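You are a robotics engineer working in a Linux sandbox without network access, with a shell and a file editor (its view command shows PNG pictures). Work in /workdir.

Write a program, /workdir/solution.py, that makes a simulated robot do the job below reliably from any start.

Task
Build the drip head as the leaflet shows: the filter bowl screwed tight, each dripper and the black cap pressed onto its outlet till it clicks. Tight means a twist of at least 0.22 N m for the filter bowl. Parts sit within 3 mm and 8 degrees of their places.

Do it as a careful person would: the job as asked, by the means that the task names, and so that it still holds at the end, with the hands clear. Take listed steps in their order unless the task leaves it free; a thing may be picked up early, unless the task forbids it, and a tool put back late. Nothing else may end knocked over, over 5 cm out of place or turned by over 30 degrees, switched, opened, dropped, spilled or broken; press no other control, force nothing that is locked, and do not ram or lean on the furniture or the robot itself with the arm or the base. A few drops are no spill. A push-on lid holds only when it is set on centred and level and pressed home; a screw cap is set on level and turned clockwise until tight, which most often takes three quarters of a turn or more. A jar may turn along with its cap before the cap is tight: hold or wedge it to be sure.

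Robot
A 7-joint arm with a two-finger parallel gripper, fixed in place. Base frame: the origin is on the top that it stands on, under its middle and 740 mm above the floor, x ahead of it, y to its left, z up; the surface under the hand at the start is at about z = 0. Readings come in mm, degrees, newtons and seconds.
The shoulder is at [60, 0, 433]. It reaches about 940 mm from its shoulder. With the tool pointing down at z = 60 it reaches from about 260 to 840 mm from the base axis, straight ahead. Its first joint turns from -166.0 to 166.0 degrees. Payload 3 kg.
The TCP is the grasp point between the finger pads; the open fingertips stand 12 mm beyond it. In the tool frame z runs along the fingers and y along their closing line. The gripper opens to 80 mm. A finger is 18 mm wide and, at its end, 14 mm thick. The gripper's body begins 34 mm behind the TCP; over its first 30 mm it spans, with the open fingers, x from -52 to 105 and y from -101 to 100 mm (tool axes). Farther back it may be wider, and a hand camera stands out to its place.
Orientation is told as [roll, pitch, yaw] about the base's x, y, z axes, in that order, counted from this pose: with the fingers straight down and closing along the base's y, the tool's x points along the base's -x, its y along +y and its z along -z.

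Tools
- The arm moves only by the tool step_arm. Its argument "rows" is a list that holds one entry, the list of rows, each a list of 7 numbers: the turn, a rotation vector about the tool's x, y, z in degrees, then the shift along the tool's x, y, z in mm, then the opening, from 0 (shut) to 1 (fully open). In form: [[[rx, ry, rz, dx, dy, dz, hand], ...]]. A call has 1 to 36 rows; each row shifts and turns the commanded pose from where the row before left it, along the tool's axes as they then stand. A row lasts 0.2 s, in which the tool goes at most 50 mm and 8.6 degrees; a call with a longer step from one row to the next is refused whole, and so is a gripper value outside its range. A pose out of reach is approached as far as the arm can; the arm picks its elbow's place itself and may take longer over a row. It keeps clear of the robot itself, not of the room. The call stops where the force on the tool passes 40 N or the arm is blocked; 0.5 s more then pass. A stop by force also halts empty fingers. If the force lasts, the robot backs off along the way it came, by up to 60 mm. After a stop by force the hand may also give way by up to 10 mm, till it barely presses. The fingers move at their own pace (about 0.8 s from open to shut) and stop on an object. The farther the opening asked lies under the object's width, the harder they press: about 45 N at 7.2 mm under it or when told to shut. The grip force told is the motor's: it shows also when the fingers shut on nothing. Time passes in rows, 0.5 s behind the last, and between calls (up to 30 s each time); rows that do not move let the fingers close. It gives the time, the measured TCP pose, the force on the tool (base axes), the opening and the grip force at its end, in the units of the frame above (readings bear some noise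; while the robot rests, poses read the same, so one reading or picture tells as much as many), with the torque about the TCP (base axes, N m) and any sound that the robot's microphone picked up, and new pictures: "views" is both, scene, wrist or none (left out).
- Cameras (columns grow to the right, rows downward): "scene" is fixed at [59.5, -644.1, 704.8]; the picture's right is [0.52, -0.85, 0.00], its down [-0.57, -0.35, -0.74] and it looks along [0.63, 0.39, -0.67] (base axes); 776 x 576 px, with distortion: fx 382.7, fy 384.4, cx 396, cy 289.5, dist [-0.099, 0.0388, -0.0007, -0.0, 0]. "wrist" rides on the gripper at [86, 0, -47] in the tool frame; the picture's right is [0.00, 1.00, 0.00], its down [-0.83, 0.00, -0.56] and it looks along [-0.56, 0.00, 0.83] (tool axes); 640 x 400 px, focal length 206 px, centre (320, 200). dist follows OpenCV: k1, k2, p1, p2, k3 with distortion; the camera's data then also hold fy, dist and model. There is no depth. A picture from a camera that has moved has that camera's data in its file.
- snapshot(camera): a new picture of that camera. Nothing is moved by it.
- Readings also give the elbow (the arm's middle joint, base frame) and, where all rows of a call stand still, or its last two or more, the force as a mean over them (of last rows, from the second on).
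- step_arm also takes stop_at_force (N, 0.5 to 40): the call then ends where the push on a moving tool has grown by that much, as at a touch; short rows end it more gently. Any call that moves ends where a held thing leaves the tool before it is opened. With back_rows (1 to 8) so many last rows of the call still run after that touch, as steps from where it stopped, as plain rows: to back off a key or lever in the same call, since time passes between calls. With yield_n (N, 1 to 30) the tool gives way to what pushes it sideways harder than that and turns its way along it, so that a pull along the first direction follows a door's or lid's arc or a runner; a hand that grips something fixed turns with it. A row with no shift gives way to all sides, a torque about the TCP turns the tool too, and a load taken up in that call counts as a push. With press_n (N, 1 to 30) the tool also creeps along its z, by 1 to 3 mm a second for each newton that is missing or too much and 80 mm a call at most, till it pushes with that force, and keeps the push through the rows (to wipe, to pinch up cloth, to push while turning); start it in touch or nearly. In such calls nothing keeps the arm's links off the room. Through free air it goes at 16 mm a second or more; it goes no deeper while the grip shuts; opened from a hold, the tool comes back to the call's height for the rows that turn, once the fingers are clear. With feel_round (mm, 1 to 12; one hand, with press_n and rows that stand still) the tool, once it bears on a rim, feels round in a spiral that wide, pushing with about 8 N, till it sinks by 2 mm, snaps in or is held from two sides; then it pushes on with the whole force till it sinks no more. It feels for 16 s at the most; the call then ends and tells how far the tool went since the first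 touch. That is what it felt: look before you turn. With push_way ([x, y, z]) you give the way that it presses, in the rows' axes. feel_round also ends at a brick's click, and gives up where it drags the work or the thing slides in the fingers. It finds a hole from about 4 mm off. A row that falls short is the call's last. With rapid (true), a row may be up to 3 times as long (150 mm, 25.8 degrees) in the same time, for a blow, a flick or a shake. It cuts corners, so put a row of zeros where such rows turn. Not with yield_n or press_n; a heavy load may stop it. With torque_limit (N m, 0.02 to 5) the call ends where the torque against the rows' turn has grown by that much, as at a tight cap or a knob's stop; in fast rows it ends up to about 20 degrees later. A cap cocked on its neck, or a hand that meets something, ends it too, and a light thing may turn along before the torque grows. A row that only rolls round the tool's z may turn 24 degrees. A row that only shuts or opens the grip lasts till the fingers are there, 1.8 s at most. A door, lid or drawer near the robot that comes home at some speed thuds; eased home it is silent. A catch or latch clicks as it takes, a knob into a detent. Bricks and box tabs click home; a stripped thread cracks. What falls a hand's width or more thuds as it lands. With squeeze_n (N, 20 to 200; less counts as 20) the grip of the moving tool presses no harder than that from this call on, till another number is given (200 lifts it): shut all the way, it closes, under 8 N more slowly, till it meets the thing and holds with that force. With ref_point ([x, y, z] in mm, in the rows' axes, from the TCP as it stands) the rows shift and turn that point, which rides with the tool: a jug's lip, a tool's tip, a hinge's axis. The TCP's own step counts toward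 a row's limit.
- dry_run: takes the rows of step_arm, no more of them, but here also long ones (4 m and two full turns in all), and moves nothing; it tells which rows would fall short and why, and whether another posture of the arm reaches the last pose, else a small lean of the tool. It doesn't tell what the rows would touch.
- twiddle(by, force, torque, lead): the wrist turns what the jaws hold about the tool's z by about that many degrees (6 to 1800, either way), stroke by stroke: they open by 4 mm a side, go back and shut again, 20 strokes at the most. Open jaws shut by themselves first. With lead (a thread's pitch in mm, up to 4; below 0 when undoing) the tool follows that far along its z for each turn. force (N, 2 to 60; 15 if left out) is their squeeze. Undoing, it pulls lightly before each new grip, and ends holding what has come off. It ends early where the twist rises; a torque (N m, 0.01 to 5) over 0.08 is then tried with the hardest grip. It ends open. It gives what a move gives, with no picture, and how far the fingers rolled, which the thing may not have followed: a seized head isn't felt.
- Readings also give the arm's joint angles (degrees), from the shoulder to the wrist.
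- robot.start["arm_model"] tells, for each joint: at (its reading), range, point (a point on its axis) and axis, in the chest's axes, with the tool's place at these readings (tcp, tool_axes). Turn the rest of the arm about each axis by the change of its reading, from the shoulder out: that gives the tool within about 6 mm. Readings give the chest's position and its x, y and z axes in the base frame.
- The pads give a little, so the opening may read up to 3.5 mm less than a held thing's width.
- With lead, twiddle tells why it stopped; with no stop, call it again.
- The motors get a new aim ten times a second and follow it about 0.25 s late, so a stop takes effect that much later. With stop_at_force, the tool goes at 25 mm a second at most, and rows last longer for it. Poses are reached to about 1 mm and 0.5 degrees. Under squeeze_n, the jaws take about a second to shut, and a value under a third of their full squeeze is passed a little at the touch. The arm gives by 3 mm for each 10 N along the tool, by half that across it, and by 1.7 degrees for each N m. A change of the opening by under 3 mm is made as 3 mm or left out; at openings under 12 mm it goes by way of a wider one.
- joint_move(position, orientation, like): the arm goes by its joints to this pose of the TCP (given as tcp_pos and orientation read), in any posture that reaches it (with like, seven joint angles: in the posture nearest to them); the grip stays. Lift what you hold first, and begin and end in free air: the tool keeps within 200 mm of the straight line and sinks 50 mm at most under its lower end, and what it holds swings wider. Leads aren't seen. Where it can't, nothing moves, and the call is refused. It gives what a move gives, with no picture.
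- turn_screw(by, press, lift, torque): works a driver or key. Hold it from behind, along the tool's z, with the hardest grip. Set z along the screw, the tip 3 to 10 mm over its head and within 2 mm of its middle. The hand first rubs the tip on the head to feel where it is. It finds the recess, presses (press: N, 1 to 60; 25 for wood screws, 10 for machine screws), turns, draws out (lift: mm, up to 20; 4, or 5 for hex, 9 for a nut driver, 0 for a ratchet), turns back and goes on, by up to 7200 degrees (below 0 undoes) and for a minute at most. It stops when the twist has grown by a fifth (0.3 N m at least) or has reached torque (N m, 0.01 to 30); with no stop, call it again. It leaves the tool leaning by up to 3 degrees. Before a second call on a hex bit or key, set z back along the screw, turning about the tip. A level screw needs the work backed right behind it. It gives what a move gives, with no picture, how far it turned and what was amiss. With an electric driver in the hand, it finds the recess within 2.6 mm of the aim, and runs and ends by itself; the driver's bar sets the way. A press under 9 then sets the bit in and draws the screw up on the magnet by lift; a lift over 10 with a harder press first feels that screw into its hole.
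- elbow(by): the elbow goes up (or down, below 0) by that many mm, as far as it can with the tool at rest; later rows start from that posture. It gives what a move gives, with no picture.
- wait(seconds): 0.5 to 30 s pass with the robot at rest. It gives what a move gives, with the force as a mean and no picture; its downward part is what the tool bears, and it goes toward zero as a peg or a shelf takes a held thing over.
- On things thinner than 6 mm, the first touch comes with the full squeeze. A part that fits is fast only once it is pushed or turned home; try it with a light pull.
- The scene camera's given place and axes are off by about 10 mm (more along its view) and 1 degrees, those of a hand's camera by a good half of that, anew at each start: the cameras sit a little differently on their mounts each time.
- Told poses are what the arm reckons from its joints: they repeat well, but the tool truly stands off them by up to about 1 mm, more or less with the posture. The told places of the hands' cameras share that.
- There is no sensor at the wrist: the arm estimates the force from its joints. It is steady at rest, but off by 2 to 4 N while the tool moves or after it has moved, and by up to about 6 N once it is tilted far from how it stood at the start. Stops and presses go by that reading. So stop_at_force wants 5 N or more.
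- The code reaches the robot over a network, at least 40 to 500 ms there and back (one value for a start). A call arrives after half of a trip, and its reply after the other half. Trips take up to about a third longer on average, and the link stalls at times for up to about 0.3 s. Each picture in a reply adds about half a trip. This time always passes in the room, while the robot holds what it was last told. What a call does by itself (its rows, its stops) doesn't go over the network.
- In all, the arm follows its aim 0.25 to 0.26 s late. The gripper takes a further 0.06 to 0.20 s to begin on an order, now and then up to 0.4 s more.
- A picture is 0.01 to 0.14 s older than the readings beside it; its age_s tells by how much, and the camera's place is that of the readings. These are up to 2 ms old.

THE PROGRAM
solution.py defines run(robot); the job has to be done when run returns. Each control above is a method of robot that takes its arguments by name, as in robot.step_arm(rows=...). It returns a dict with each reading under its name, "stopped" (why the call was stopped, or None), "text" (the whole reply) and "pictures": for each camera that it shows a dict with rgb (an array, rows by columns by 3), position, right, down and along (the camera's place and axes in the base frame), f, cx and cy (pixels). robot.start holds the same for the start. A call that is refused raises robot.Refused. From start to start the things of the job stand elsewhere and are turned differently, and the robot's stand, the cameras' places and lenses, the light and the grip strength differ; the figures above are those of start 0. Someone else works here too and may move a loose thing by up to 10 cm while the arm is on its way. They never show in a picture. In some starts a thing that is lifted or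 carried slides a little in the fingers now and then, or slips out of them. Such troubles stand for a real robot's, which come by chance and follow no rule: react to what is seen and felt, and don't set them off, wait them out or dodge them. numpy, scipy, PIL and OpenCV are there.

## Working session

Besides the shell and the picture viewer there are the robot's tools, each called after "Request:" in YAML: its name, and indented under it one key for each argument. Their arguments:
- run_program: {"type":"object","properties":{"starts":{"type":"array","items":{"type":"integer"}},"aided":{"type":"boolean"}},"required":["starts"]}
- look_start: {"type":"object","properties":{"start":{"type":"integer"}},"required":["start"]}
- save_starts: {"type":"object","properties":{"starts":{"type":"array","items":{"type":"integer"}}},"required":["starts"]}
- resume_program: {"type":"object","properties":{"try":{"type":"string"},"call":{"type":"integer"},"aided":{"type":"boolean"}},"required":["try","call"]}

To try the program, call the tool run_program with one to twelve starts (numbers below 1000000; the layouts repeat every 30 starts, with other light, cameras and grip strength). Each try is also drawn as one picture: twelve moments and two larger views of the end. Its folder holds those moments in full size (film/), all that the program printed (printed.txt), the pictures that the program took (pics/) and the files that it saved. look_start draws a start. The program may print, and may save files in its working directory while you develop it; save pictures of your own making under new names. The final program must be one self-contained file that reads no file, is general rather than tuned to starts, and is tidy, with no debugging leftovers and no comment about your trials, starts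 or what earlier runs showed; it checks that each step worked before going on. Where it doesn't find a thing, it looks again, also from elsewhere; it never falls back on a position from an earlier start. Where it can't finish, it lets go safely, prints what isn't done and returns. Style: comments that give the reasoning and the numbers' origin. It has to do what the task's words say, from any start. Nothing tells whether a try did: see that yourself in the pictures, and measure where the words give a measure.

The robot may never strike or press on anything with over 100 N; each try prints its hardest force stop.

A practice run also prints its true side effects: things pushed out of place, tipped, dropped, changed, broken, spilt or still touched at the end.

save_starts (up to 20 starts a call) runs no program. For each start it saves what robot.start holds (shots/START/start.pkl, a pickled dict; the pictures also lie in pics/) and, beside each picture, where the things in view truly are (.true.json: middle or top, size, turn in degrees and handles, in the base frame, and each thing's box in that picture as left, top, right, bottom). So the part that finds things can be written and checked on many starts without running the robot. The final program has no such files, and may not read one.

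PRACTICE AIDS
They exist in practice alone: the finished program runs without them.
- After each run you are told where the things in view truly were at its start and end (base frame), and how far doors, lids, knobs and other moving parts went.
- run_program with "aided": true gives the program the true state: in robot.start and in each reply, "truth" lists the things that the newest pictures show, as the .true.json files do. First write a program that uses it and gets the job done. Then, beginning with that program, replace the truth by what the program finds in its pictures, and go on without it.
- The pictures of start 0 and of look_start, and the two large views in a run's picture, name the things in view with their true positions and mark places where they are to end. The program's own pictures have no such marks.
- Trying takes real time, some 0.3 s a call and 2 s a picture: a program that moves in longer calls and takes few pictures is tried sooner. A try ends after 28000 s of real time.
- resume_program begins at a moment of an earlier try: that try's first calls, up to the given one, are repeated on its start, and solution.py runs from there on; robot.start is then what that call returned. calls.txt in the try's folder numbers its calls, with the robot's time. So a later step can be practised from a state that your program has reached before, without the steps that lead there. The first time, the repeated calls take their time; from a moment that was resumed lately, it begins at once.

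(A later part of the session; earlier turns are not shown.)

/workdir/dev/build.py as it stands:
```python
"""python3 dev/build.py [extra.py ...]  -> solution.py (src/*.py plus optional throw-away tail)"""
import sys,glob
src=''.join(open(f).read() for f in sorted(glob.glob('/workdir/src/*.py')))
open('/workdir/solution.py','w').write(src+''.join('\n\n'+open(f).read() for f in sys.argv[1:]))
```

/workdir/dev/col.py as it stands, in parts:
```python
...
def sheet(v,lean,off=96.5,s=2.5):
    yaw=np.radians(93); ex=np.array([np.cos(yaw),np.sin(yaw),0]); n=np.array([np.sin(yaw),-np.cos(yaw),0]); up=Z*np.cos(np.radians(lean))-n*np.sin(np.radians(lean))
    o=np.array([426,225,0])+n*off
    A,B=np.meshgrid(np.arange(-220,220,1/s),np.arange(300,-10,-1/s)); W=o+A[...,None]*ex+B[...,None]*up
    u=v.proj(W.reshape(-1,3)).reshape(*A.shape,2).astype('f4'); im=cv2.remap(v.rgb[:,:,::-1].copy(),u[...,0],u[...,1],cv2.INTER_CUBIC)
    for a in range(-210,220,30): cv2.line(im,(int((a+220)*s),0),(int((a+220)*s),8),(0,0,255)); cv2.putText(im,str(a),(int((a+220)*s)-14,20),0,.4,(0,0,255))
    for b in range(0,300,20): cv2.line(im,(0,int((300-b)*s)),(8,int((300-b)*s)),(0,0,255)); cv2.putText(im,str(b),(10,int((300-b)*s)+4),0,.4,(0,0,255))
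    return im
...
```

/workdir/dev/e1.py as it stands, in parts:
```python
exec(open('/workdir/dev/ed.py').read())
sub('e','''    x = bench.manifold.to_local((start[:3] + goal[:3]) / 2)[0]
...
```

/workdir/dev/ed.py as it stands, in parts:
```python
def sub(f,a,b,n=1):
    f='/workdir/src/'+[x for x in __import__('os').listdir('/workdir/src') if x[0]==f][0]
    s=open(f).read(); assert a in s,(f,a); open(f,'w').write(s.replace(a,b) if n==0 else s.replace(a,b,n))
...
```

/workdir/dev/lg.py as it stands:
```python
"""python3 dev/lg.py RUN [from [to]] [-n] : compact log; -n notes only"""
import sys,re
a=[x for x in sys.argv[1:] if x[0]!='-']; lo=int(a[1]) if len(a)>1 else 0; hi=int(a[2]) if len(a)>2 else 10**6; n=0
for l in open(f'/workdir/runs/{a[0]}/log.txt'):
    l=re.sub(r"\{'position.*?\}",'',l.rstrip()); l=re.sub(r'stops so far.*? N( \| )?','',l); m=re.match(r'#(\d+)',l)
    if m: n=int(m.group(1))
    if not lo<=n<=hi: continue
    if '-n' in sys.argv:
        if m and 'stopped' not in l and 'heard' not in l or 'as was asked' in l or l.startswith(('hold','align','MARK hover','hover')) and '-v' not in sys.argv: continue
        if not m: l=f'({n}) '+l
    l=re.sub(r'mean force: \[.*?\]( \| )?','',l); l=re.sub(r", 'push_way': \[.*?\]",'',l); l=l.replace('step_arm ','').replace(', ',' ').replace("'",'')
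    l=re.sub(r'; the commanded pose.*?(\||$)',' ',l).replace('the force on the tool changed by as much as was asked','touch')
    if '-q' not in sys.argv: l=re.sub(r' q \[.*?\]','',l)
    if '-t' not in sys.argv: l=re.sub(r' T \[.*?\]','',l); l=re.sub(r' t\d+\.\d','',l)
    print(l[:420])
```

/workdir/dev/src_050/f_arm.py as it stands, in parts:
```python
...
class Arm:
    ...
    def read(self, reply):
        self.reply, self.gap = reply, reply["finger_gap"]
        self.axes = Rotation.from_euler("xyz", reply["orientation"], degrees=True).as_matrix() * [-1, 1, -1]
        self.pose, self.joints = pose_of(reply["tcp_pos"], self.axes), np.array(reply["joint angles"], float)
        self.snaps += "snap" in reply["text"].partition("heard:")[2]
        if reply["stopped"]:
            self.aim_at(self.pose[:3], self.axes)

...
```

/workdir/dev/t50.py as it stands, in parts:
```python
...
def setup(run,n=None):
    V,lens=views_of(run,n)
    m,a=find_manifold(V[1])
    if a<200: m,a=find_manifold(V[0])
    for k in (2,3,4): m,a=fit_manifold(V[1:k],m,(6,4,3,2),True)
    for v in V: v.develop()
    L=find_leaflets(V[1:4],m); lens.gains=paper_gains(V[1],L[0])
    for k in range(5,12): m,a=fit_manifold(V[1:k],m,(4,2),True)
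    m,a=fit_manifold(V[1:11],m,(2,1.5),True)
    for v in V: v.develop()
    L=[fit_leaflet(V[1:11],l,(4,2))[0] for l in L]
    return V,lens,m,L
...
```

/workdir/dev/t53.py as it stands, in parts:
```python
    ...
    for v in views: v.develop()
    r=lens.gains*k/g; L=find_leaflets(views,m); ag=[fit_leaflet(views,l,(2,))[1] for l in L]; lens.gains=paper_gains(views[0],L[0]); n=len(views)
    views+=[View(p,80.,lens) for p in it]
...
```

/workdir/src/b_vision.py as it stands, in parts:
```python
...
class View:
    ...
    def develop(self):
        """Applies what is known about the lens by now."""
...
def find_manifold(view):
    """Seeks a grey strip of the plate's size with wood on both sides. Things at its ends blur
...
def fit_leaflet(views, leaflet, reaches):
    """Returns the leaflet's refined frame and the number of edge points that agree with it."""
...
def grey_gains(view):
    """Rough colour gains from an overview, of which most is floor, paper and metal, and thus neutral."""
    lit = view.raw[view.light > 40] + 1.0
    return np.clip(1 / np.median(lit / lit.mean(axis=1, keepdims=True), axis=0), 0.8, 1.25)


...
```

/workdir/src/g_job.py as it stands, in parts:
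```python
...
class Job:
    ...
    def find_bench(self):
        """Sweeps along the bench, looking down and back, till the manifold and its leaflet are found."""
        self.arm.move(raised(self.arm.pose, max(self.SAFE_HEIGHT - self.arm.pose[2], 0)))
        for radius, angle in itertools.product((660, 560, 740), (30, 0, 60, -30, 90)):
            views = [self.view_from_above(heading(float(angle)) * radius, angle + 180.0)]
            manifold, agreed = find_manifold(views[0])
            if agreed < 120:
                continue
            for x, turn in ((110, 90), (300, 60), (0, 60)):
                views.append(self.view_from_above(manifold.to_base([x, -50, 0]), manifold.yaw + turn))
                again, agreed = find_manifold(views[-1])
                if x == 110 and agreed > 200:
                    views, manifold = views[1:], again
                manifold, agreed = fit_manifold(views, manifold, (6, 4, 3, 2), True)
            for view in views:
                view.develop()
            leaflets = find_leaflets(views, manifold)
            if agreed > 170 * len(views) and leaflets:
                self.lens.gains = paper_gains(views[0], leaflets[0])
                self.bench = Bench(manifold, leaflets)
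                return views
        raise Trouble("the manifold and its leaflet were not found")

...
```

```bash
cd /workdir; paste /tmp/o1.txt /tmp/o2.txt
```

```text
0 224 263 0.97 dm 0.0 dL 2 [0.1, 0.0] [132, 91] 1	1 276 270 0.98 dm 0.0 dL 2 [0.1, 0.2] [131, 67] 1
3 232 259 0.99 dm 0.0 dL 2 [1.5, 0.5] [116, 63] 2	4 239 272 0.97 dm 0.0 dL 2 [0.0, 0.1] [136, 72] 1
6 273 268 1.0 dm 0.0 dL 2 [0.1, 0.6] [129, 86] 1	7 269 272 0.99 dm 0.0 dL 2 [0.0, 0.0] [123, 64] 2
9 234 264 0.98 dm 0.0 dL 2 [0.2, 0.1] [122, 82] 2	10 256 271 0.97 dm 0.1 dL 2 [0.2, 0.2] [108, 59] 1
12 259 271 0.97 dm 0.0 dL 2 [0.1, 0.2] [123, 75] 1	13 257 271 0.98 dm 0.1 dL 2 [0.2, 0.4] [110, 78] 0
15 187 263 0.98 dm 0.0 dL 2 [0.1, 8.9] [121, 76] 1	16 0 256 0.96 dm 0.0 dL 2 [1.0, 0.8] [110, 54] 2
18 252 269 0.99 dm 0.0 dL 2 [0.0, 0.1] [127, 98] 1	19 0 254 0.9 dm 0.0 dL 2 [0.2, 0.6] [132, 62] 1
21 270 260 0.97 dm 0.0 dL 2 [0.1, 0.2] [108, 78] 1	22 276 273 0.96 dm 0.0 dL 2 [0.0, 0.0] [127, 84] 1
24 269 271 0.98 dm 0.0 dL 2 [0.1, 0.4] [112, 84] 2	25 257 271 0.98 dm 0.1 dL 2 [0.2, 0.3] [128, 78] 1
27 227 260 0.97 dm 0.0 dL 2 [0.2, 0.9] [113, 57] 1	28 268 268 0.98 dm 0.0 dL 2 [0.0, 0.1] [133, 75] 1
30 273 271 0.97 dm 0.0 dL 2 [0.2, 0.1] [121, 75] 1	31 276 272 0.99 dm 0.0 dL 2 [0.1, 0.5] [131, 77] 1
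33 229 267 0.99 dm 0.0 dL 2 [0.1, 0.1] [116, 80] 2	34 231 273 0.96 dm 0.0 dL 2 [0.1, 0.0] [137, 88] 1
36 196 260 0.99 dm 0.0 dL 2 [0.1, 0.4] [119, 78] 2	37 264 272 0.98 dm 0.0 dL 2 [0.1, 0.3] [128, 61] 2
39 252 272 0.98 dm 0.0 dL 2 [0.1, 0.2] [121, 70] 1	40 274 272 0.98 dm 0.0 dL 2 [0.1, 0.6] [117, 74] 2
42 242 256 0.97 dm 0.0 dL 2 [0.3, 0.9] [115, 63] 1	43 267 272 0.97 dm 0.0 dL 2 [0.7, 0.3] [107, 57] 1
45 257 257 0.99 dm 0.0 dL 2 [0.6, 0.9] [159, 96] 1	46 0 257 0.95 dm 0.0 dL 2 [0.5, 1.5] [112, 62] 2
48 256 264 1.0 dm 0.0 dL 2 [0.2, 0.3] [124, 81] 1	49 264 270 0.96 dm 0.0 dL 2 [0.5, 0.2] [124, 75] 1
51 258 265 0.97 dm 0.0 dL 2 [0.3, 0.3] [124, 94] 1	52 265 269 0.97 dm 0.0 dL 2 [0.1, 0.3] [114, 88] 1
54 276 273 0.98 dm 0.0 dL 2 [0.2, 0.5] [123, 80] 2	55 263 271 0.98 dm 0.0 dL 2 [0.1, 0.3] [133, 72] 1
57 237 272 0.98 dm 0.0 dL 2 [0.0, 0.1] [130, 66] 1	58 276 272 0.97 dm 0.0 dL 2 [0.2, 0.2] [137, 70] 1
60 210 247 0.93 dm 0.1 dL 2 [1.1, 4.8] [108, 76] 0	61 275 271 0.99 dm 0.0 dL 2 [0.1, 0.3] [120, 62] 1
63 240 260 0.98 dm 0.0 dL 2 [0.4, 0.2] [124, 86] 2	64 229 270 0.99 dm 0.1 dL 2 [0.2, 0.2] [129, 90] 1
66 250 266 0.98 dm 0.0 dL 2 [0.2, 0.3] [123, 71] 2	67 262 271 1.0 dm 0.0 dL 2 [0.1, 0.1] [111, 78] 2
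69 253 271 0.97 dm 0.0 dL 2 [0.2, 0.1] [123, 82] 2	70 260 272 0.98 dm 0.0 dL 2 [0.2, 0.9] [126, 80] 2
```

```bash
cd /workdir; export OMP_NUM_THREADS=1; python3 - <<'EOF'
s=open('dev/t50.py').read()
s=s.replace("    m,a=find_manifold(V[1])\n","    if len(sys.argv)<3: lens.gains=grey_gains(V[1]); [v.develop() for v in V]\n    m,a=find_manifold(V[1])\n").replace("lens.gains=paper_gains","print([(l.origin.round(),fit_leaflet(V[1:4],l,(2,))[1]) for l in L]); lens.gains=paper_gains")
open('dev/t50.py','w').write(s)
EOF
python3 dev/t50.py 050_start83 old | head -1;  python3 dev/t50.py 050_start83; (timeout 500 python3 dev/t53.py 0 75 3 2 > /tmp/o1.txt 2>&1 &  timeout 500 python3 dev/t53.py 0 185 3 2 > /tmp/o2.txt 2>&1; wait); paste /tmp/o1.txt /tmp/o2.txt
```

```text
[(array([365., 209.,   0.]), 41), (array([366., 919.,   0.]), 27)]
[(array([490., 233.,   0.]), 107), (array([445., 765.,   0.]), 86)]
[0.91997427 0.9790475  1.1215637 ] [ 0.05219533 -0.27191426 -0.1274479  -3.39639861 -1.2375789  -2.29456001] [487.9429577  231.35931554   0.        ] 95.30707770911137
4 0.67 ['blue', 'red', 'black', 'yellow', 'red', 'black']
5 0.8 None
6 0.79 None
7 1.93 None
8 1.65 None
9 1.65 None
10 1.1 ['blue', 'red', 'black', 'yellow', 'red', 'green']
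11 1.13 ['blue', 'red', 'black', 'yellow', 'red', 'green']
12 1.33 ['blue', 'red', 'black', 'yellow', 'red', 'green']
13 0.98 ['blue', 'red', 'black', 'yellow', 'red', 'green']
14 0.84 ['blue', 'red', 'black', 'yellow', 'red', 'green']
2 0 254 0.95 dm 0.0 dL 2 [0.7, 1.7] [122, 56] 1	2 0 235 0.95 dm 0.1 dL 2 [0.8, 2.2] [114, 62] 1
5 262 271 0.98 dm 0.0 dL 2 [1.1, 1.0] [121, 68] 1	5 249 244 0.97 dm 0.0 dL 2 [0.6, 3.0] [105, 68] 1
8 236 258 0.97 dm 0.1 dL 2 [3.3, 1.6] [125, 78] 0	8 150 240 0.97 dm 0.0 dL 2 [0.9, 1.3] [105, 78] 1
11 263 262 0.98 dm 0.0 dL 2 [2.9, 3.2] [115, 75] 1	11 256 246 0.98 dm 0.0 dL 2 [0.5, 2.5] [102, 73] 0
14 254 264 0.96 dm 0.0 dL 2 [1.2, 1.8] [124, 82] 0	14 201 243 0.96 dm 0.0 dL 2 [0.6, 3.7] [102, 80] 0
17 273 272 0.97 dm 0.0 dL 2 [0.4, 0.4] [135, 74] 1	17 228 242 0.97 dm 0.1 dL 2 [0.4, 1.1] [107, 70] 1
20 257 269 1.0 dm 0.0 dL 2 [0.6, 1.6] [128, 66] 1	20 235 266 0.98 dm 0.1 dL 2 [0.8, 1.2] [124, 65] 1
23 234 269 0.99 dm 0.0 dL 2 [0.9, 3.2] [122, 73] 1	23 182 253 0.98 dm 0.0 dL 2 [0.4, 0.0] [106, 72] 1
26 234 269 0.97 dm 0.0 dL 2 [0.4, 0.8] [126, 93] 1	26 219 252 0.97 dm 0.0 dL 2 [0.3, 0.6] [126, 92] 1
29 265 266 0.98 dm 0.0 dL 2 [0.8, 1.1] [129, 60] 1	29 262 255 0.98 dm 0.0 dL 2 [0.2, 1.3] [103, 60] 1
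32 0 252 0.95 dm 0.1 dL 2 [0.8, 2.5] [121, 56] 1	32 234 249 0.98 dm 0.1 dL 2 [0.3, 0.8] [115, 76] 1
35 222 263 0.98 dm 0.0 dL 2 [1.2, 0.8] [128, 72] 1	35 224 248 0.98 dm 0.0 dL 2 [1.1, 2.7] [127, 69] 1
38 271 271 0.97 dm 0.0 dL 2 [1.2, 1.8] [129, 68] 1	38 221 249 0.98 dm 0.0 dL 2 [0.4, 1.7] [132, 65] 1
41 272 261 0.98 dm 0.0 dL 1 [1.0, 545.6] [126, 74] 2	41 273 249 0.99 dm 0.0 dL 1 [0.6, 545.6] [101, 69] 2
44 224 269 0.97 dm 0.1 dL 2 [1.9, 1.1] [126, 79] 1	44 0 234 0.89 dm 0.0 dL 2 [9.7, 2.6] [91, 65] 1
47 206 272 0.97 dm 0.0 dL 2 [0.4, 0.9] [137, 82] 1	47 201 257 0.97 dm 0.0 dL 2 [0.5, 2.0] [137, 81] 1
50 248 272 0.97 dm 0.0 dL 2 [0.2, 0.8] [137, 74] 1	50 246 244 0.97 dm 0.0 dL 2 [0.5, 1.6] [132, 73] 1
53 237 273 0.98 dm 0.0 dL 2 [0.5, 2.5] [121, 75] 2	53 189 251 0.98 dm 0.0 dL 2 [1.3, 0.1] [104, 73] 2
56 183 265 0.99 dm 0.0 dL 2 [1.3, 2.0] [155, 116] 1	56 190 259 0.97 dm 0.1 dL 2 [0.8, 1.5] [156, 120] 1
59 265 271 0.99 dm 0.0 dL 2 [1.1, 1.8] [128, 81] 1	59 260 254 0.98 dm 0.1 dL 2 [0.6, 2.0] [128, 77] 1
62 0 250 0.94 dm 0.1 dL 2 [1.1, 2.5] [121, 47] 1	62 0 213 0.94 dm 0.1 dL 2 [0.3, 1.0] [146, 86] 1
65 264 273 0.98 dm 0.1 dL 2 [1.9, 0.9] [128, 72] 1	65 250 254 0.99 dm 0.1 dL 2 [0.5, 1.0] [119, 69] 1
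68 259 271 0.97 dm 0.1 dL 2 [1.2, 1.2] [130, 73] 1	68 189 244 0.97 dm 0.1 dL 2 [1.3, 2.0] [110, 75] 2
71 272 272 0.98 dm 0.0 dL 2 [0.6, 2.0] [119, 77] 2	71 271 245 0.97 dm 0.0 dL 2 [0.4, 1.6] [114, 76] 2
```

```bash
cd /workdir; cat > /tmp/e.py <<'EOF'
exec(open('/workdir/dev/ed.py').read())
sub('g','''            if agreed > 170 * len(views) and leaflets:
''','''            # True fits agree in some 250 edge points a view, and in over 100 round the sheet.
            if agreed > 170 * len(views) and leaflets and fit_leaflet(views, leaflets[0], (2,))[1] > 70:
''')
EOF
python3 /tmp/e.py; cat src/c_parts.py
```

```text
def resting(kind, place, axis, floor=0.0):
    """The part with its middle over `place` and its lowest point on `floor`."""
    part = Part(kind, np.zeros(3), np.asarray(axis, float))
    lowest = min(h * axis[2] - radius * np.hypot(*axis[:2]) for radius, *ends in part.shape for h in ends)
    part.foot = np.array([*(place[:2] - part.middle[:2]), floor - lowest])
    return part


def lying_axis(kind, angle):
    """The bowl lies on its collar and on its closed end, which is 3 degrees lower."""
    return unit(heading(angle) - UP * (0.052 if kind == "bowl" else 0.0))


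def stances(kind, place, step):
    """The ways in which a part can rest at a place."""
    if kind == "gasket":
        return [resting(kind, place, UP, REST_TOP), resting(kind, place, UP)]
    turns = np.arange(0.0, 180.0 if len(SHAPES[kind]) == 1 else 360.0, step)
    axes = [UP, -UP] if kind == "bowl" else [UP]
    return [resting(kind, place, axis) for axis in axes + [lying_axis(kind, angle) for angle in turns]]


def silhouette(view, part, border):
    """The part's mask in a patch of the picture, a rim round it, and the patch's top left pixel."""
    outlines = [view.project(points) for points in part.rims()]
    corner = np.floor(np.vstack(outlines).min(axis=0)).astype(int) - border
    size = np.minimum(np.ceil(np.vstack(outlines).max(axis=0)).astype(int) + border - corner, 500)
    fine = np.zeros(size[::-1] * 3, np.uint8)

    def fill(outline, value):
        cv2.fillConvexPoly(fine, cv2.convexHull(np.int32((outline - corner) * 3 + 1.5)), value)

    for outline in outlines:
        fill(outline, 255)
    if part.kind == "gasket":
        fill(view.project(part.middle + circle(part.axis, 24) * (GASKET_BORE - 0.5)), 0)
    mask = cv2.resize(fine, tuple(size), interpolation=cv2.INTER_AREA).astype(np.float32) / 255
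    disc = cv2.getStructuringElement(cv2.MORPH_ELLIPSE, (2 * border - 1,) * 2)
    return mask, cv2.dilate(mask, disc) - mask, corner


def patch(image, corner, size, outside=0.0):
    return cv2.warpAffine(image, np.float32([[1, 0, -corner[0]], [0, 1, -corner[1]]]), tuple(size[::-1]),
                          flags=cv2.INTER_NEAREST, borderValue=outside)


def pixels_per_mm(view, point):
    return view.focal / max((point - view.place) @ view.axes[:, 2], 30.0)


def agreement(view, part, like, known):
    """Overlap over union of the silhouette and the likeness where that is `known`, and the share known."""
    mask, rim, corner = silhouette(view, part, int(3 + 5 * pixels_per_mm(view, part.middle)))
    like, known = patch(like, corner, mask.shape), patch(known, corner, mask.shape)
    overlap = (np.minimum(mask, like) * known).sum()
    union = (np.maximum(mask, like * (mask + rim)) * known).sum()
    return overlap / (union + 1e-6), (mask * known).sum() / (mask.sum() + 1e-6)


def outline_error(view, part, cover, known):
    """How far the outline seen lies off the part's, in mm. Unlike the overlap, this weighs a dripper's thin
    nozzle heavily. Blur shifts the whole outline by up to a pixel, which does not count."""
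    scale = pixels_per_mm(view, part.middle)
    mask, rim, corner = silhouette(view, part, int(2 + 10 * scale))
    cover, counted = patch(cover, corner, mask.shape), patch(known, corner, mask.shape) * (mask + rim)
    mask, cover, counted = (cv2.resize(image, None, fx=3, fy=3) for image in (mask, cover, counted))
    outside, inside = (cv2.distanceTransform(np.uint8(side), cv2.DIST_L2, 3) / 3 for side in (mask < 0.5, mask >= 0.5))
    off = outside - np.minimum(inside, 1 + 2 * scale) - np.array([-1.0, -0.5, 0.0, 0.5])[:, None, None]
    error = ((cover - (off < 0)) * off * counted).sum(axis=(1, 2)).min() / 9 / scale ** 3
    return np.sqrt(error / (part.grip_length + 2 * part.shape[0][0]))


def coverage(view, part):
    """How much of each pixel a coloured part covers, judged against its own tint as this view shows it."""
    tint = contrast(view, part) / (view.light + 6)
    mask, _, corner = silhouette(view, part, 2)
    weight = mask * patch(view.likeness(part.kind), corner, mask.shape) + 1e-6
    own = max(np.average(patch(tint, corner, mask.shape), weights=weight), 0.01)
    others = np.max([view.likeness(kind) for kind in COLOURS if kind != part.kind], axis=0)
    return ramp(tint / own, 0.45, 0.3) * (1 - cv2.dilate(cv2.erode(others, None), None, iterations=2))


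def slide(view, part, evidence, radius):
    """Slides the part over the bench, up to `radius`, to where its silhouette gathers most evidence."""
    scale = pixels_per_mm(view, part.middle)
    mask, _, corner = silhouette(view, part, 2)
    reach = int(radius * scale) + 2
    gain = cv2.matchTemplate(patch(evidence, corner - reach, np.add(mask.shape, 2 * reach)), mask, cv2.TM_CCORR)
    near_best = gain >= gain.max() - 0.02 * abs(gain.max())
    row, column = np.unravel_index(np.argmax(gain), gain.shape)
    labels = ndimage.label(near_best)[0]
    shift = np.array(ndimage.center_of_mass(labels == labels[row, column]))[::-1] - reach
    place = view.at_height(view.project(part.middle) + shift, part.middle[2])
    return part if place is None else Part(part.kind, part.foot + place - part.middle, part.axis)


def contrast(view, part):
    """A map that is linear in the colours, high on the part and zero on wood in any shade."""
    if part.kind == "black":
        return -view.light - view.warmth
    if part.kind == "screen":
        return -view.warmth
    mask, _, corner = silhouette(view, part, 2)
    weight = mask * patch(view.likeness(part.kind), corner, mask.shape)
    colour = (patch(view.rgb, corner, mask.shape) * weight[..., None]).sum(axis=(0, 1))
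    wood = unit(np.array(WOOD))
    return view.rgb @ np.float32(unit(colour - wood * (colour @ wood)))


def part_edges(view, part):
    """The part's edges as the camera sees them, each with the map that shows it."""
    image = contrast(view, part)
    outlines = [cylinder_outline(part.foot, part.axis, cylinder, view.place, 36 if cylinder[0] > 5 else 12)
                for cylinder in part.shape]
    hulls = [cv2.convexHull(np.float32(view.project(points))) for points in part.rims()]
    for index, edges in enumerate(outlines):
        outer = [all(cv2.pointPolygonTest(hull, tuple(pixel), True) < -1 for hull in hulls[:index] + hulls[index + 1:])
                 for pixel in view.project(edges[:, :3])]
        yield edges[outer], image
    if part.kind == "gasket":       # of its bore the near side shows the upper rim, the far side the lower
        rims = [edge_ring(part.foot + part.axis * h, part.axis, GASKET_BORE, 36) * np.repeat([1, 1, -1], 3)
                for h in (0.0, part.grip_length)]
        facing = ((view.place - rims[0][:, :3]) * rims[0][:, 6:]).sum(axis=1) > 0
        yield np.where(facing[:, None], *rims), image
    if part.kind == "screen" and part.upright:
        yield edge_ring(part.foot + part.axis * part.grip_length, part.axis, SCREEN_BORE, 36), -view.light


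def refine(view, part, moved, spread, hidden, reaches=(3, 2, 1.5)):
    """Fits the part's edges; `moved(part, values)` displaces it, by about `spread` at most.
    Returns the part and the share of its edge points that agree."""
    values = np.zeros(len(spread))
    for reach in reaches:
        now = moved(part, values)
        matches = [(edges, *find_edges(view, image, edges, reach, 6, hidden)) for edges, image in part_edges(view, now)]
        points, found, normals, pixels = (np.concatenate(column) for column in zip(*matches))

        def misfit(trial):
            then = moved(part, trial)
            turn = Rotation.from_rotvec(np.cross(now.axis, then.axis))
            placed = turn.apply(points[:, :3] - now.foot) + then.foot
            return ((view.project(placed) - pixels) * normals).sum(axis=1)[found]

        values, errors = settle(values, misfit, 0 * values, spread, 0.4 * reach)
    return moved(part, values), (abs(errors) < 1.2).sum() / len(found)


def shifted_on_bench(part, values):
    axis = Rotation.from_rotvec(UP * values[2], degrees=True).apply(part.axis)
    return Part(part.kind, part.middle + [*values[:2], 0] - axis * part.grip_length / 2, axis)


def cap_marks(view, cap):
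    """The black cap is as long as it is wide, so its shading has to tell how it lies. Gives how uneven that
    is on the face and along the side, and whether the seam is nearer to the top than to the foot."""
    sight, spokes = unit(view.place - cap.middle), circle(cap.axis, 36)

    def shades(heights, radii):
        points = cap.foot + cap.axis * np.reshape(heights, (-1, 1, 1)) + spokes * np.reshape(radii, (-1, 1, 1))
        return np.log(view.sample(view.light, view.project(points)) + 15)

    side, face = shades(range(2, 19), 10), shades(20 * (cap.axis @ sight > 0), range(5, 9))
    face = (face[:, :18] + face[:, 18:]) / 2        # the slope of a shadow cancels between opposite points
    shown = np.maximum([*(spokes @ sight - 0.35), 7 * (abs(cap.axis @ sight) - 0.35)], 1e-6)
    low, high = shades([20 - SEAM, SEAM], 10) @ shown[:-1]
    return np.average([*side.std(axis=0), face.std()], weights=shown), high < low


def fit_part(view, kind, place, backdrop, hidden):
    """The best stance of a part near `place`, or None. Pixels of the `backdrop`, the known things that may
    be before or behind the part, count only if they have the part's own colour."""
    like = view.likeness(kind)
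    known = np.float32(~hidden & (~backdrop | (like > 0.5) & (kind in COLOURS)))
    evidence = (2 * like - 1) * known
    trials = [slide(view, part, evidence, 8 + part.grip_length / 3) for part in stances(kind, place, 15.0)]
    cover = coverage(view, trials[0]) if len(SHAPES[kind]) > 1 else None
    plain_view = trust_in(view, trials[0]) > 0.8 and agreement(view, trials[0], like, known)[1] > 0.995

    def fault(part):
        match = agreement(view, part, like, known)[0]
        if cover is not None:
            return outline_error(view, part, cover, known) / 4 - match
        uneven = cap_marks(view, part)[0] if kind == "black" and plain_view else 0.0
        return 2 * uneven + 0.1 * (not part.upright) - match       # these lie only after a mishap

    trials = [refine(view, slide(view, part, evidence, 3), shifted_on_bench, [3, 3, 10], known < 0.5)[0]
              for part in sorted(trials, key=fault)[:3]]
    best = min(trials, key=fault)
    if kind == "black" and not best.upright and not cap_marks(view, best)[1]:
        best = best.flipped()
    best.match, share = agreement(view, best, like, known)
    best.clarity = trust_in(view, best)
    return best if share > 0.55 else None


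def fit_askew(kind, place, views, knowns, solids):
    """A part in any stance near `place` and outside the solids, fitted to its silhouettes in several views."""
    half = Part(kind, place, UP).grip_length / 2

    def posed(values):
        axis = heading(values[3]) * np.cos(values[4]) + UP * np.sin(values[4])
        part = Part(kind, values[:3] - axis * half, axis, clarity=1.0, askew=True)
        part.match = np.mean([agreement(view, part, view.likeness(kind), known)[0] for view, known in zip(views, knowns)])
        return part

    def fault(values):
        part = posed(values)
        points = part_spheres(part)[:, :3]
        return -part.match - min(nearest(solids, points, most=0.0).min(), points[:, 2].min(), 0) / 100

    bounds = [(place[0] - 30, place[0] + 30), (place[1] - 30, place[1] + 30), (0, 60 + 2 * half), (-200, 200), (-1.6, 1.6)]
    return posed(optimize.differential_evolution(fault, bounds, popsize=10, maxiter=60, polish=False, seed=0).x)


def seeds(view, kind, hidden):
    """Places on the bench where a patch of the kind's colour and of about its size is seen."""
    sample = stances(kind, np.zeros(3), 360.0)[0]
    _, _, stats, centres = cv2.connectedComponentsWithStats(np.uint8((view.likeness(kind) > 0.5) & ~hidden))
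    area = 700.0 if kind == "gasket" else 2 * sample.shape[0][0] * sample.grip_length
    for (*_, pixels), centre in zip(stats[1:], centres[1:]):
        place = view.at_height(centre, sample.middle[2]) if pixels > 15 else None
        if place is not None and 0.2 < pixels / pixels_per_mm(view, place) ** 2 / area < 5:
            yield place


def in_sight(view, part, hidden):
    return view.sample(np.float32(hidden), view.project(np.vstack(part.rims(8))), 1.0).mean() < 0.3


def trust_in(view, part):
    """How well a view can tell a part's stance, 0 to 1: best from close by and from steeply above."""
    sight = view.place - part.middle
    distance = np.linalg.norm(sight)
    return float(min(sight[2] / distance / 0.87, 1) ** 2 * min(220 / distance, 1))


def trust(part):
    return part.match * part.clarity
```

```bash
cd /workdir; cat src/d_world.py
```

```text
# -------------------------------------------------------------------------------- models of arm and bench

# The arm's measures and limits, from start["arm_model"]. With all joints at zero it points straight up.
SHOULDER = np.array([60.0, 0.0, 433.0])
UPPER_ARM, FOREARM = np.array([82.5, 0.0, 316.0]), np.array([-82.5, 0.0, 384.0])
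WRIST_OFFSET, HAND_LENGTH = 88.0, 207.0
JOINT_LIMITS = np.array([(-164, 164), (-99, 99), (-164, 164), (27, 174), (-135, 135), (-26, 179), (-209, 119)]).T
PLENTY = 30.0           # more room than this is not told apart

# Upper arm, elbow, forearm and wrist as spheres [x, y, z, radius] in the frames that link_frames gives.
LINKS = [np.array(link, float) for link in (
    [(-82, 0, -170, 58), (-82, 0, -115, 58), (-70, 0, -60, 56), (-35, 45, -35, 54), (0, 20, 0, 57), (0, 62, 0, 56)],
    [(0, -20, 0, 57), (0, -62, 0, 56), (-40, -45, 35, 54), (-82, 0, 70, 57), (-82, 0, 115, 57)],
    [(0, 0, -220, 57), (0, 45, -180, 48), (0, 82, -130, 33), (0, 88, -90, 33), (0, 92, -50, 35), (0, 82, 0, 52)],
    [(0, 38, 0, 53), (0, 0, 0, 52), (-45, 0, 0, 48)])]

# The hand behind its fingers, as spheres [x, y, z, radius] in the tool frame.
HAND = np.vstack([grid((-20, 20), np.linspace(-90, 90, 11), (-47,), (12,)),                 # palm
                  grid((0,), np.linspace(-70, 70, 5), (-72, -120), (33,)),                  # body
                  grid((-43,), (-15, 15), (-53, -73), (11,)),                               # the camera's clamp
                  [(88, -5, -60, 17), (88, 5, -60, 17), (65, 0, -75, 11), (45, 0, -85, 11)],  # camera and stalk
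                  [(0, 0, -125, 46), (0, 0, -165, 50), (0, 0, -HAND_LENGTH, 50), (0, 0, -240, 48)]])


def finger_spheres(gap):
    finger = np.vstack([grid((-9, 0, 9), (0, 14), (FINGERTIP, 2, -8), (0,)),
                        grid((-6, 6), (8, 15), (-19,), (4,)), grid((-6, 6), (8, 20), (-31,), (4,))])
    finger[:, 1] += gap / 2
    return np.vstack([finger, finger * [1, -1, 1, 1]])


def rotation(axis, angles):
    return Rotation.from_euler(axis, np.reshape(angles, (-1, 1)), degrees=True).as_matrix()


def link_frames(joints):
    """Origins and axes of upper arm, elbow, forearm, wrist and tool for rows of joint angles."""
    q = np.atleast_2d(joints).T
    upper = rotation("z", q[0]) @ rotation("y", q[1]) @ rotation("z", q[2])
    elbow, lower = SHOULDER + upper @ UPPER_ARM, upper @ rotation("y", q[3])
    wrist, forearm = elbow + lower @ FOREARM, lower @ rotation("z", q[4])
    hand = forearm @ rotation("y", q[5])
    tcp = wrist + hand @ [-WRIST_OFFSET, 0, HAND_LENGTH]
    return (elbow, upper), (elbow, lower), (wrist, forearm), (wrist, hand), (tcp, hand @ rotation("z", q[6]))


def slack(joints):
    """Degrees to the nearest limit of these joints, which are the arm's last."""
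    low, high = JOINT_LIMITS[:, -joints.shape[-1]:]
    return np.minimum(joints - low, high - joints).min(axis=-1)


def postures(poses, swivels):
    """For each swivel (degrees of the elbow to the left of its highest place) the joint angles that reach the
    poses; NaN where none do. With the last joint fixed the others follow in closed form, so that one is scanned."""
    axes = tool_axes(poses)
    last = np.arange(JOINT_LIMITS[0, 6] + 8, JOINT_LIMITS[1, 6] - 7, 3.0)
    back = rotation("z", last).transpose(0, 2, 1)
    # In the wrist's axes: the line from the shoulder to the wrist, and the way up.
    line = np.einsum("ni,nij->nj", poses[:, :3] - SHOULDER, axes) @ back + [WRIST_OFFSET, 0, -HAND_LENGTH]
    up, span = axes[:, 2] @ back, np.linalg.norm(line, axis=-1)
    a, b = np.linalg.norm(UPPER_ARM), np.linalg.norm(FOREARM)
    with np.errstate(invalid="ignore"):
        bend = np.arccos((span ** 2 - a ** 2 - b ** 2) / (2 * a * b)) + np.arcsin(UPPER_ARM[0] / a) - np.arcsin(FOREARM[0] / b)
        off_line = np.arccos((b ** 2 + span ** 2 - a ** 2) / (2 * b * span)) - np.arcsin(FOREARM[0] / b)
        spread = np.arccos(np.cos(off_line) * span / np.hypot(line[..., 0], line[..., 2]))
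    flex = np.arctan2(-line[..., 0], line[..., 2]) + np.array([-spread, spread])
    forearm = np.stack([-np.sin(flex), 0 * flex, np.cos(flex)], axis=-1)
    roll = np.arctan2(-line[..., 1], -line[..., 0] * np.cos(flex) - line[..., 2] * np.sin(flex))
    left = np.cross(up, line)
    swivel = np.degrees(np.arctan2(-(forearm * left).sum(axis=-1), -(forearm * np.cross(line, left)).sum(axis=-1) / span))
    outer = np.stack(np.broadcast_arrays(*np.degrees([bend + 0 * flex, -roll, flex]), last[:, None]), axis=-1)
    outer, swivel = outer.reshape(-1, len(poses), 4), swivel.reshape(-1, len(poses))
    strain = (outer[..., 1] / 5) ** 2 + 20 * np.minimum(slack(outer) - 12, 0) ** 2
    for wanted in swivels:
        costs = np.nan_to_num((swivel - wanted) ** 2 + strain, nan=np.inf)
        q = outer[costs.argmin(axis=0), np.arange(len(poses))]
        able = costs.min(axis=0) < 55 ** 2
        q[~able] = 0
        upper = axes @ (rotation("y", q[:, 0]) @ rotation("z", q[:, 1]) @ rotation("y", q[:, 2]) @ rotation("z", q[:, 3])).transpose(0, 2, 1)
        sign = np.where(upper[:, 2, :1] > 0, -1, 1)     # the upper arm leans back rather than turning right round
        inner = [bearing(sign * upper[..., 2]), sign[:, 0] * np.degrees(np.arccos(np.clip(upper[:, 2, 2], -1, 1))),
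                 bearing(sign * upper[:, 2] * [-1, 1, 1])]
        yield np.where(able[:, None], np.column_stack([*inner, q]), np.nan)


def placed(spheres, origins, axes):
    """The centres of spheres that ride with each of the frames."""
    return spheres[:, :3] @ axes.transpose(0, 2, 1) + origins[:, None]


def joint_line(start, goal, stride):
    """Postures between two others, at most `stride` mm apart, and bent so that the TCP keeps to its straight line."""
    ends, axes = link_frames([start, goal])[-1]
    lean = np.degrees(np.linalg.norm(axes[1, :, 2] - axes[0, :, 2]))
    count = int(max(np.linalg.norm(ends[1] - ends[0]) / stride, abs(goal - start).max() / 120, lean / 40)) + 2
    between, wanted = np.linspace(start, goal, count)[1:-1], np.linspace(*ends, count)[1:-1]
    for _ in range(3 if count > 2 else 0):
        tcp = link_frames((between[:, None] + np.eye(5, 7, -1)).reshape(-1, 7))[-1][0].reshape(-1, 5, 3)
        slopes = tcp[:, 1:] - tcp[:, :1]
        damped = slopes.transpose(0, 2, 1) @ slopes + 0.3 * np.eye(3)
        between[:, :4] += (slopes @ np.linalg.solve(damped, (wanted - tcp[:, 0])[..., None]))[..., 0]
    return np.vstack([between, goal])


def risen(joints, by):
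    """The posture from which the arm comes straight down by `by` into this one, turning its joints the least."""
    for _ in range(4):
        tcp, axes = link_frames(joints + 0.01 * np.eye(8, 7, -1))[-1]
        slopes = np.hstack([tcp[1:] - tcp[0], Rotation.from_matrix(axes[1:] @ axes[0].T).as_rotvec(degrees=True)]) / 0.01
        joints = joints + np.linalg.pinv(slopes)[2] * by / 4
    return joints


class Solid:
    """A box, or a cylinder along its own z, given by its middle, axes and half sizes."""

    def __init__(self, middle, axes, half, cylinder=False):
        self.middle, self.axes, self.half, self.cylinder = middle, axes, np.array(half, float), cylinder
        self.extent = abs(axes) @ self.half

    @classmethod
    def box(cls, frame, low, high):
        return cls(frame.to_base(np.add(low, high) / 2), frame.axes, np.subtract(high, low) / 2)

    @classmethod
    def rod(cls, foot, axis, radius, low, high):
        axes = np.column_stack([*circle(axis, 4)[:2], axis])
        return cls(foot + axis * (low + high) / 2, axes, (radius, radius, (high - low) / 2), True)

    def corners(self):
        if self.cylinder:
            local = np.vstack([(circle(UP, 16) + end * UP) * self.half for end in (-1, 1)])
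        else:
            local = box_corners(-self.half, self.half)
        return local @ self.axes.T + self.middle

    def distance(self, points):
        local = abs((points - self.middle) @ self.axes)
        if self.cylinder:
            beyond = np.stack([np.hypot(local[..., 0], local[..., 1]), local[..., 2]], axis=-1) - self.half[1:]
        else:
            beyond = local - self.half
        return np.linalg.norm(np.maximum(beyond, 0), axis=-1) + np.minimum(beyond.max(axis=-1), 0)


def part_solids(part):
    return [Solid.rod(part.foot, part.axis, *cylinder) for cylinder in part.shape]


def manifold_solids(frame):
    solids = [Solid.box(frame, *box) for box in (PLATE, BAR, INLET)]
    solids += [Solid.rod(frame.origin, UP, SHOULDER_R, 0, DECK), Solid.rod(frame.origin, UP, NECK_R, 0, NECK_TOP)]
    solids += [Solid.rod(frame.to_base([x, y, 0]), UP, 7.5, 0, 13) for x, y in BOLTS]
    return solids + [Solid.rod(frame.to_base([x, 0, 0]), UP, BARB_R + 1, 0, BARB_TOP) for x in OUTLETS]


def leaflet_solids(leaflet):
    """The sheet, as the face of a leaning block, and the back of its stand."""
    axes = leaflet.axes @ Rotation.from_euler("x", -SHEET_LEAN, degrees=True).as_matrix()
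    middle = sheet_points(leaflet, 0, SHEET_LENGTH / 2) + axes[:, 1] * 50
    return [Solid(middle, axes, (SHEET_HALF + 2, 52, SHEET_LENGTH / 2 + 2)),
            Solid.box(leaflet, (-SHEET_HALF, 110, 0), (SHEET_HALF, STAND_DEPTH, 150))]


def nearest(solids, points, radii=0.0, most=PLENTY):
    """Distance of spheres from the nearest solid, up to `most`."""
    flat, radii = points.reshape(-1, 3), np.broadcast_to(radii, points.shape[:-1]).ravel()
    result, reach = np.full(len(flat), most), radii + most
    x, y, z = np.ascontiguousarray(flat.T)
    for solid in solids:
        near = np.flatnonzero(abs(y - solid.middle[1]) < reach + solid.extent[1])
        near = near[(z[near] - solid.middle[2] < reach[near] + solid.extent[2])
                    & (abs(x[near] - solid.middle[0]) < reach[near] + solid.extent[0])]
        result[near] = np.minimum(result[near], solid.distance(flat[near]) - radii[near])
    return result.reshape(points.shape[:-1])


class Bench:
    """What is known to stand on the bench."""

    CELL, LEVELS = 4.0, np.arange(2.0, 64.0, 6.0)

    def __init__(self, manifold, leaflets):
        self.manifold, self.leaflets = manifold, leaflets
        self.loose, self.fitted, self.clutter, self.rails = [], [], [], []
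        self.missed = []        # grasps that have failed
        self.last_seen = {}     # for a kind, where it was last dealt with
        self.decoys = {}        # and where other things stood when it was first found
        self.trim = 0.0         # is taken off the boxes round clutter, which err on the large side
        x, y = np.meshgrid(np.arange(-320.0, 660.0, self.CELL), np.arange(-340.0, 130.0, self.CELL))
        self.cells, self.tally, self.outline = manifold.to_base(np.dstack([x, y, 0 * x])), 0, None

    def fixtures(self):
        return manifold_solids(self.manifold) + [solid for part in self.fitted for solid in part_solids(part)]

    def sheets(self):
        return [solid for leaflet in self.leaflets for solid in leaflet_solids(leaflet)]

    def obstacles(self, ignore=None):
        parts = [part for part in self.loose
                 if ignore is None or part.kind != ignore.kind or np.linalg.norm(part.middle - ignore.middle) > 12]
        return (self.fixtures() + self.sheets() + self.clutter + self.rails + [Solid.box(self.manifold, *SIGN_BOARD)]
                + [solid for part in parts for solid in part_solids(part)])

    def hand_room(self, tcp, axes, gap, solids, held=None):
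        """The clearance of the fingers, and that of the hand with the spheres `held` (tool frame)."""
        return np.column_stack([nearest(solids, placed(spheres, tcp, axes), spheres[:, 3]).min(axis=1)
                                for spheres in (finger_spheres(gap), HAND if held is None else np.vstack([HAND, held]))])

    def arm_room(self, joints, solids):
        """The clearance of the arm, less the 6 mm by which it may miss a posture, and the slack of its joints."""
        centres = np.hstack([placed(link, *frame) for link, frame in zip(LINKS, link_frames(joints))])
        return np.column_stack([nearest(solids, centres, np.vstack(LINKS)[:, 3] + 6).min(axis=1),
                                np.minimum(1.5 * slack(joints), PLENTY)])

    def posture(self, poses, solids):
        """Joint angles for the poses and their arm_room. The elbow stays at its highest unless that is cramped."""
        joints, room = np.full((len(poses), 7), np.nan), np.full((len(poses), 2), -100.0)
        for trial in postures(poses, (0, -25, 25, -34, -42, -50)):
            cramped = np.flatnonzero(~np.isnan(trial[:, 0]) & (room.min(axis=1) < 15))
            if len(cramped):
                new = self.arm_room(trial[cramped], solids)
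                better = new.min(axis=1) > room[cramped].min(axis=1) + 2
                joints[cramped[better]], room[cramped[better]] = trial[cramped[better]], new[better]
        return joints, room

    def room(self, poses, gap, ignore=None):
        """For each pose the clearances of fingers, hand and arm, and the slack of the joints."""
        poses, solids = np.atleast_2d(poses), self.obstacles(ignore)
        room = np.zeros((len(poses), 4))
        room[:, :2] = self.hand_room(poses[:, :3], tool_axes(poses), gap, solids)
        free = room[:, 1] > 0
        if free.any():
            room[free, 2:] = self.posture(poses[free], solids)[1]
        return room

    def inside(self, points):
        """How far points lie inside the bench's edge."""
        return np.array([cv2.pointPolygonTest(self.outline, tuple(point[:2]), True) for point in np.atleast_2d(points)])

    def backdrop(self, view, manifold=True):
        """Mask of the manifold, the leaflets and the room beyond the bench."""
        mask = view.paint([solid.corners() for solid in self.fixtures() * manifold + self.sheets()], 2)
        corners = np.column_stack([self.outline[:, 0], np.zeros(len(self.outline))])
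        return mask | ~view.paint([np.linspace(corners, np.roll(corners, 1, axis=0), 30).reshape(-1, 3)])

    def votes(self, view, unknown, levels):
        """For points at these levels over the bench: does the view see bare wood through them, or something else?"""
        seen = view.sample(np.where(unknown, np.nan, view.likeness("wood")),
                           view.project(self.cells + UP * np.reshape(levels, (-1, 1, 1, 1))), np.nan)
        return np.array([seen > 0.5, seen <= 0.5], np.int16)

    def find_outline(self, views):
        bare, other = sum(self.votes(view, view.fingers(), 0.0) for view in views)[:, 0]
        labels = ndimage.label(ndimage.binary_opening((bare > 2 * other) & (bare > 1), iterations=2))[0]
        self.outline = cv2.convexHull(np.float32(self.cells[labels == np.bincount(labels[labels > 0]).argmax()][:, :2]))

    def carve(self, views):
        """Puts boxes round what is on the bench and is none of the parts: a point counts as taken unless bare
        wood has been seen through it."""
        for view in views:
            parts = view.paint([rim for part in self.loose for rim in part.rims()], 3)
            self.tally = self.tally + self.votes(view, view.fingers() | self.backdrop(view) | parts, self.LEVELS)
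        known = self.fixtures() + self.sheets() + [solid for part in self.loose for solid in part_solids(part)]
        self.tally[1][:, nearest(known, self.cells + UP * 6) < 12] = 0
        taken = (self.tally[1] > 2) & (self.tally[0] < 1.5)
        heights = np.logical_and.accumulate(taken).sum(axis=0) * (self.LEVELS[1] - self.LEVELS[0])
        heights *= ndimage.binary_opening(heights > 0, np.ones((2, 2)))
        self.clutter = []
        for floor, ceiling in ((0, 24), (24, 36), (36, 48), (48, 66)):
            labels, count = ndimage.label(heights > floor, np.ones((3, 3)))
            for blob in (labels == label for label in range(1, count + 1)):
                middle, size, angle = cv2.minAreaRect(np.float32(self.cells[blob][:, :2]))
                half, top = np.array(size) / 2 + self.CELL, max(min(heights[blob].max(), ceiling) + 2 - self.trim, 8)
                self.clutter.append(Solid.box(Frame(*middle, angle), (*-half, 0), (*half, top)))

    def identify(self, part):
        self.last_seen[part.kind] = part.middle
        self.decoys.setdefault(part.kind, self.cells[self.tally[1, 0] > np.maximum(self.tally[0, 0], 1)])

    def expected(self, kind):
        return self.last_seen.get(kind, self.manifold.to_base([100, -120, 0]))

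    def strayed(self, kind, place):
        return np.linalg.norm((place - self.expected(kind))[:2])

    def plausible(self, kind, place):
        """Whether such a part can lie there: on the bench near the manifold, and not inside something. Other
        jobs on the bench have grey and black parts too, so those kinds are looked for only where they can have got to."""
        if kind not in COLOURS:
            decoy = any(np.hypot(*(self.decoys.get(kind, np.zeros((0, 3))) - place)[:, :2].T) < 14)
            if decoy or self.strayed(kind, place) > (250 if kind in self.last_seen else 360):
                return False
        x = self.manifold.to_local(place)[0]
        return x < 540 and self.inside(place)[0] > -12 and nearest(self.fixtures() + self.sheets(), place[None])[0] > 1

    def observe(self, view):
        """Brings the list of loose parts up to date with a view."""
        hidden = view.fingers() | view.paint([rim for part in self.fitted for rim in part.rims()], 4)
        covered, found = self.backdrop(view) | hidden, []
        for kind, count in KIT.items():
            count -= sum(part.kind == kind for part in self.fitted)
            known = [part for part in self.loose if part.kind == kind]
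            seen = self.search(view, kind, known, found, covered, hidden) if count else []
            for old in known:
                same = [part for part in seen if np.linalg.norm(part.middle - old.middle) < 18]
                if same and trust(old) > trust(same[0]) + 0.1 and np.linalg.norm(same[0].middle - old.middle) < 8:
                    seen[seen.index(same[0])] = old
                elif same and same[0].axis @ old.axis < -0.5 and (kind == "screen" or kind == "black" and same[0].upright):
                    seen[seen.index(same[0])] = same[0].flipped()       # its ends look alike
                elif not same and not (in_sight(view, old, hidden) and trust_in(view, old) > 0.8 * old.clarity):
                    seen.append(old)
            # Of look-alikes only the best and nearest are kept; the others stay clutter.
            seen.sort(key=lambda part: max(self.strayed(kind, part.middle), 150) / 1000 - part.match - 0.2 * part.clarity)
            for part in seen[:count]:
                found.append(part)
                covered = covered | view.paint(part.rims(), 1)
        self.loose = found
        for ring in (part for part in found if part.kind == "gasket"):
            solids = self.fixtures() + [solid for part in found if part is not ring for solid in part_solids(part)]
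            if nearest(solids, np.array([[*ring.middle[:2], 6.0]]))[0] < GASKET_BORE + 4:
                ring.match = min(ring.match, 0.6)       # it cannot lie flat there
            elif ring.foot[2] > 5 and trust(ring) > 0.6:
                self.rails = [Solid.box(Frame(*ring.foot[:2], self.manifold.yaw), *rail) for rail in RAILS]

    def search(self, view, kind, known, others, covered, hidden):
        seen = []
        places = [part.middle for part in known if in_sight(view, part, hidden)]
        for place in places + list(seeds(view, kind, hidden if kind in COLOURS else covered)):
            if (self.plausible(kind, place) and np.linalg.norm(place - view.place) < 540
                    and all(np.linalg.norm(place - part.middle) > 12 for part in seen + others)):
                part = fit_part(view, kind, place, covered, hidden)
                if (part is not None and part.match > 0.55 and self.plausible(kind, part.middle)
                        and all(np.linalg.norm(part.middle - other.middle) > 14 for other in seen + others)):
                    seen.append(part)
        return seen

    def explained(self, view):
        """Mask of where no fallen part can show."""
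        parts = [part for part in self.fitted + self.loose if part.match > 0.72]
        return view.fingers() | view.paint([rim for part in parts for rim in part.rims()], 3) | self.backdrop(view, False)

    def stray_patch(self, view, kind):
        """Where the view shows the colour of a missing part, but no part in one of the usual stances."""
        if kind in COLOURS and sum(part.kind == kind and part.match > 0.72 for part in self.fitted + self.loose) < KIT[kind]:
            places = [place for place in seeds(view, kind, self.explained(view)) if self.strayed(kind, place) < 250]
            return min(places, key=lambda place: self.strayed(kind, place), default=None)
        return None
```

```bash
cd /workdir; python3 dev/build.py dev/dbg.py dev/full.py; cat dev/full.py; cat dev/odd.sh
```

```text
def run(robot):
    spy=Spy(robot); job=Job(spy)
    try:
        try: job.build(); print('DONE')
        except Trouble as t: print('FAIL',t)
        if job.bench: spy.mark(job,'end')
        job.withdraw()
    except Exception: print(traceback.format_exc()[-500:])
    print('calls',spy.n,'clock',spy.last['clock'],'cpu',round(time.process_time()-spy.t0))
    spy.save()
for d in /workdir/runs/$1_start*; do r=$(basename $d); python3 /workdir/dev/lg.py $r -q | grep -E "^#" | grep -E "leant|passed its|blocked|thud|short|crack|left the" | sed "s/^/${r#*start} /" | cut -c1-250; done
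```

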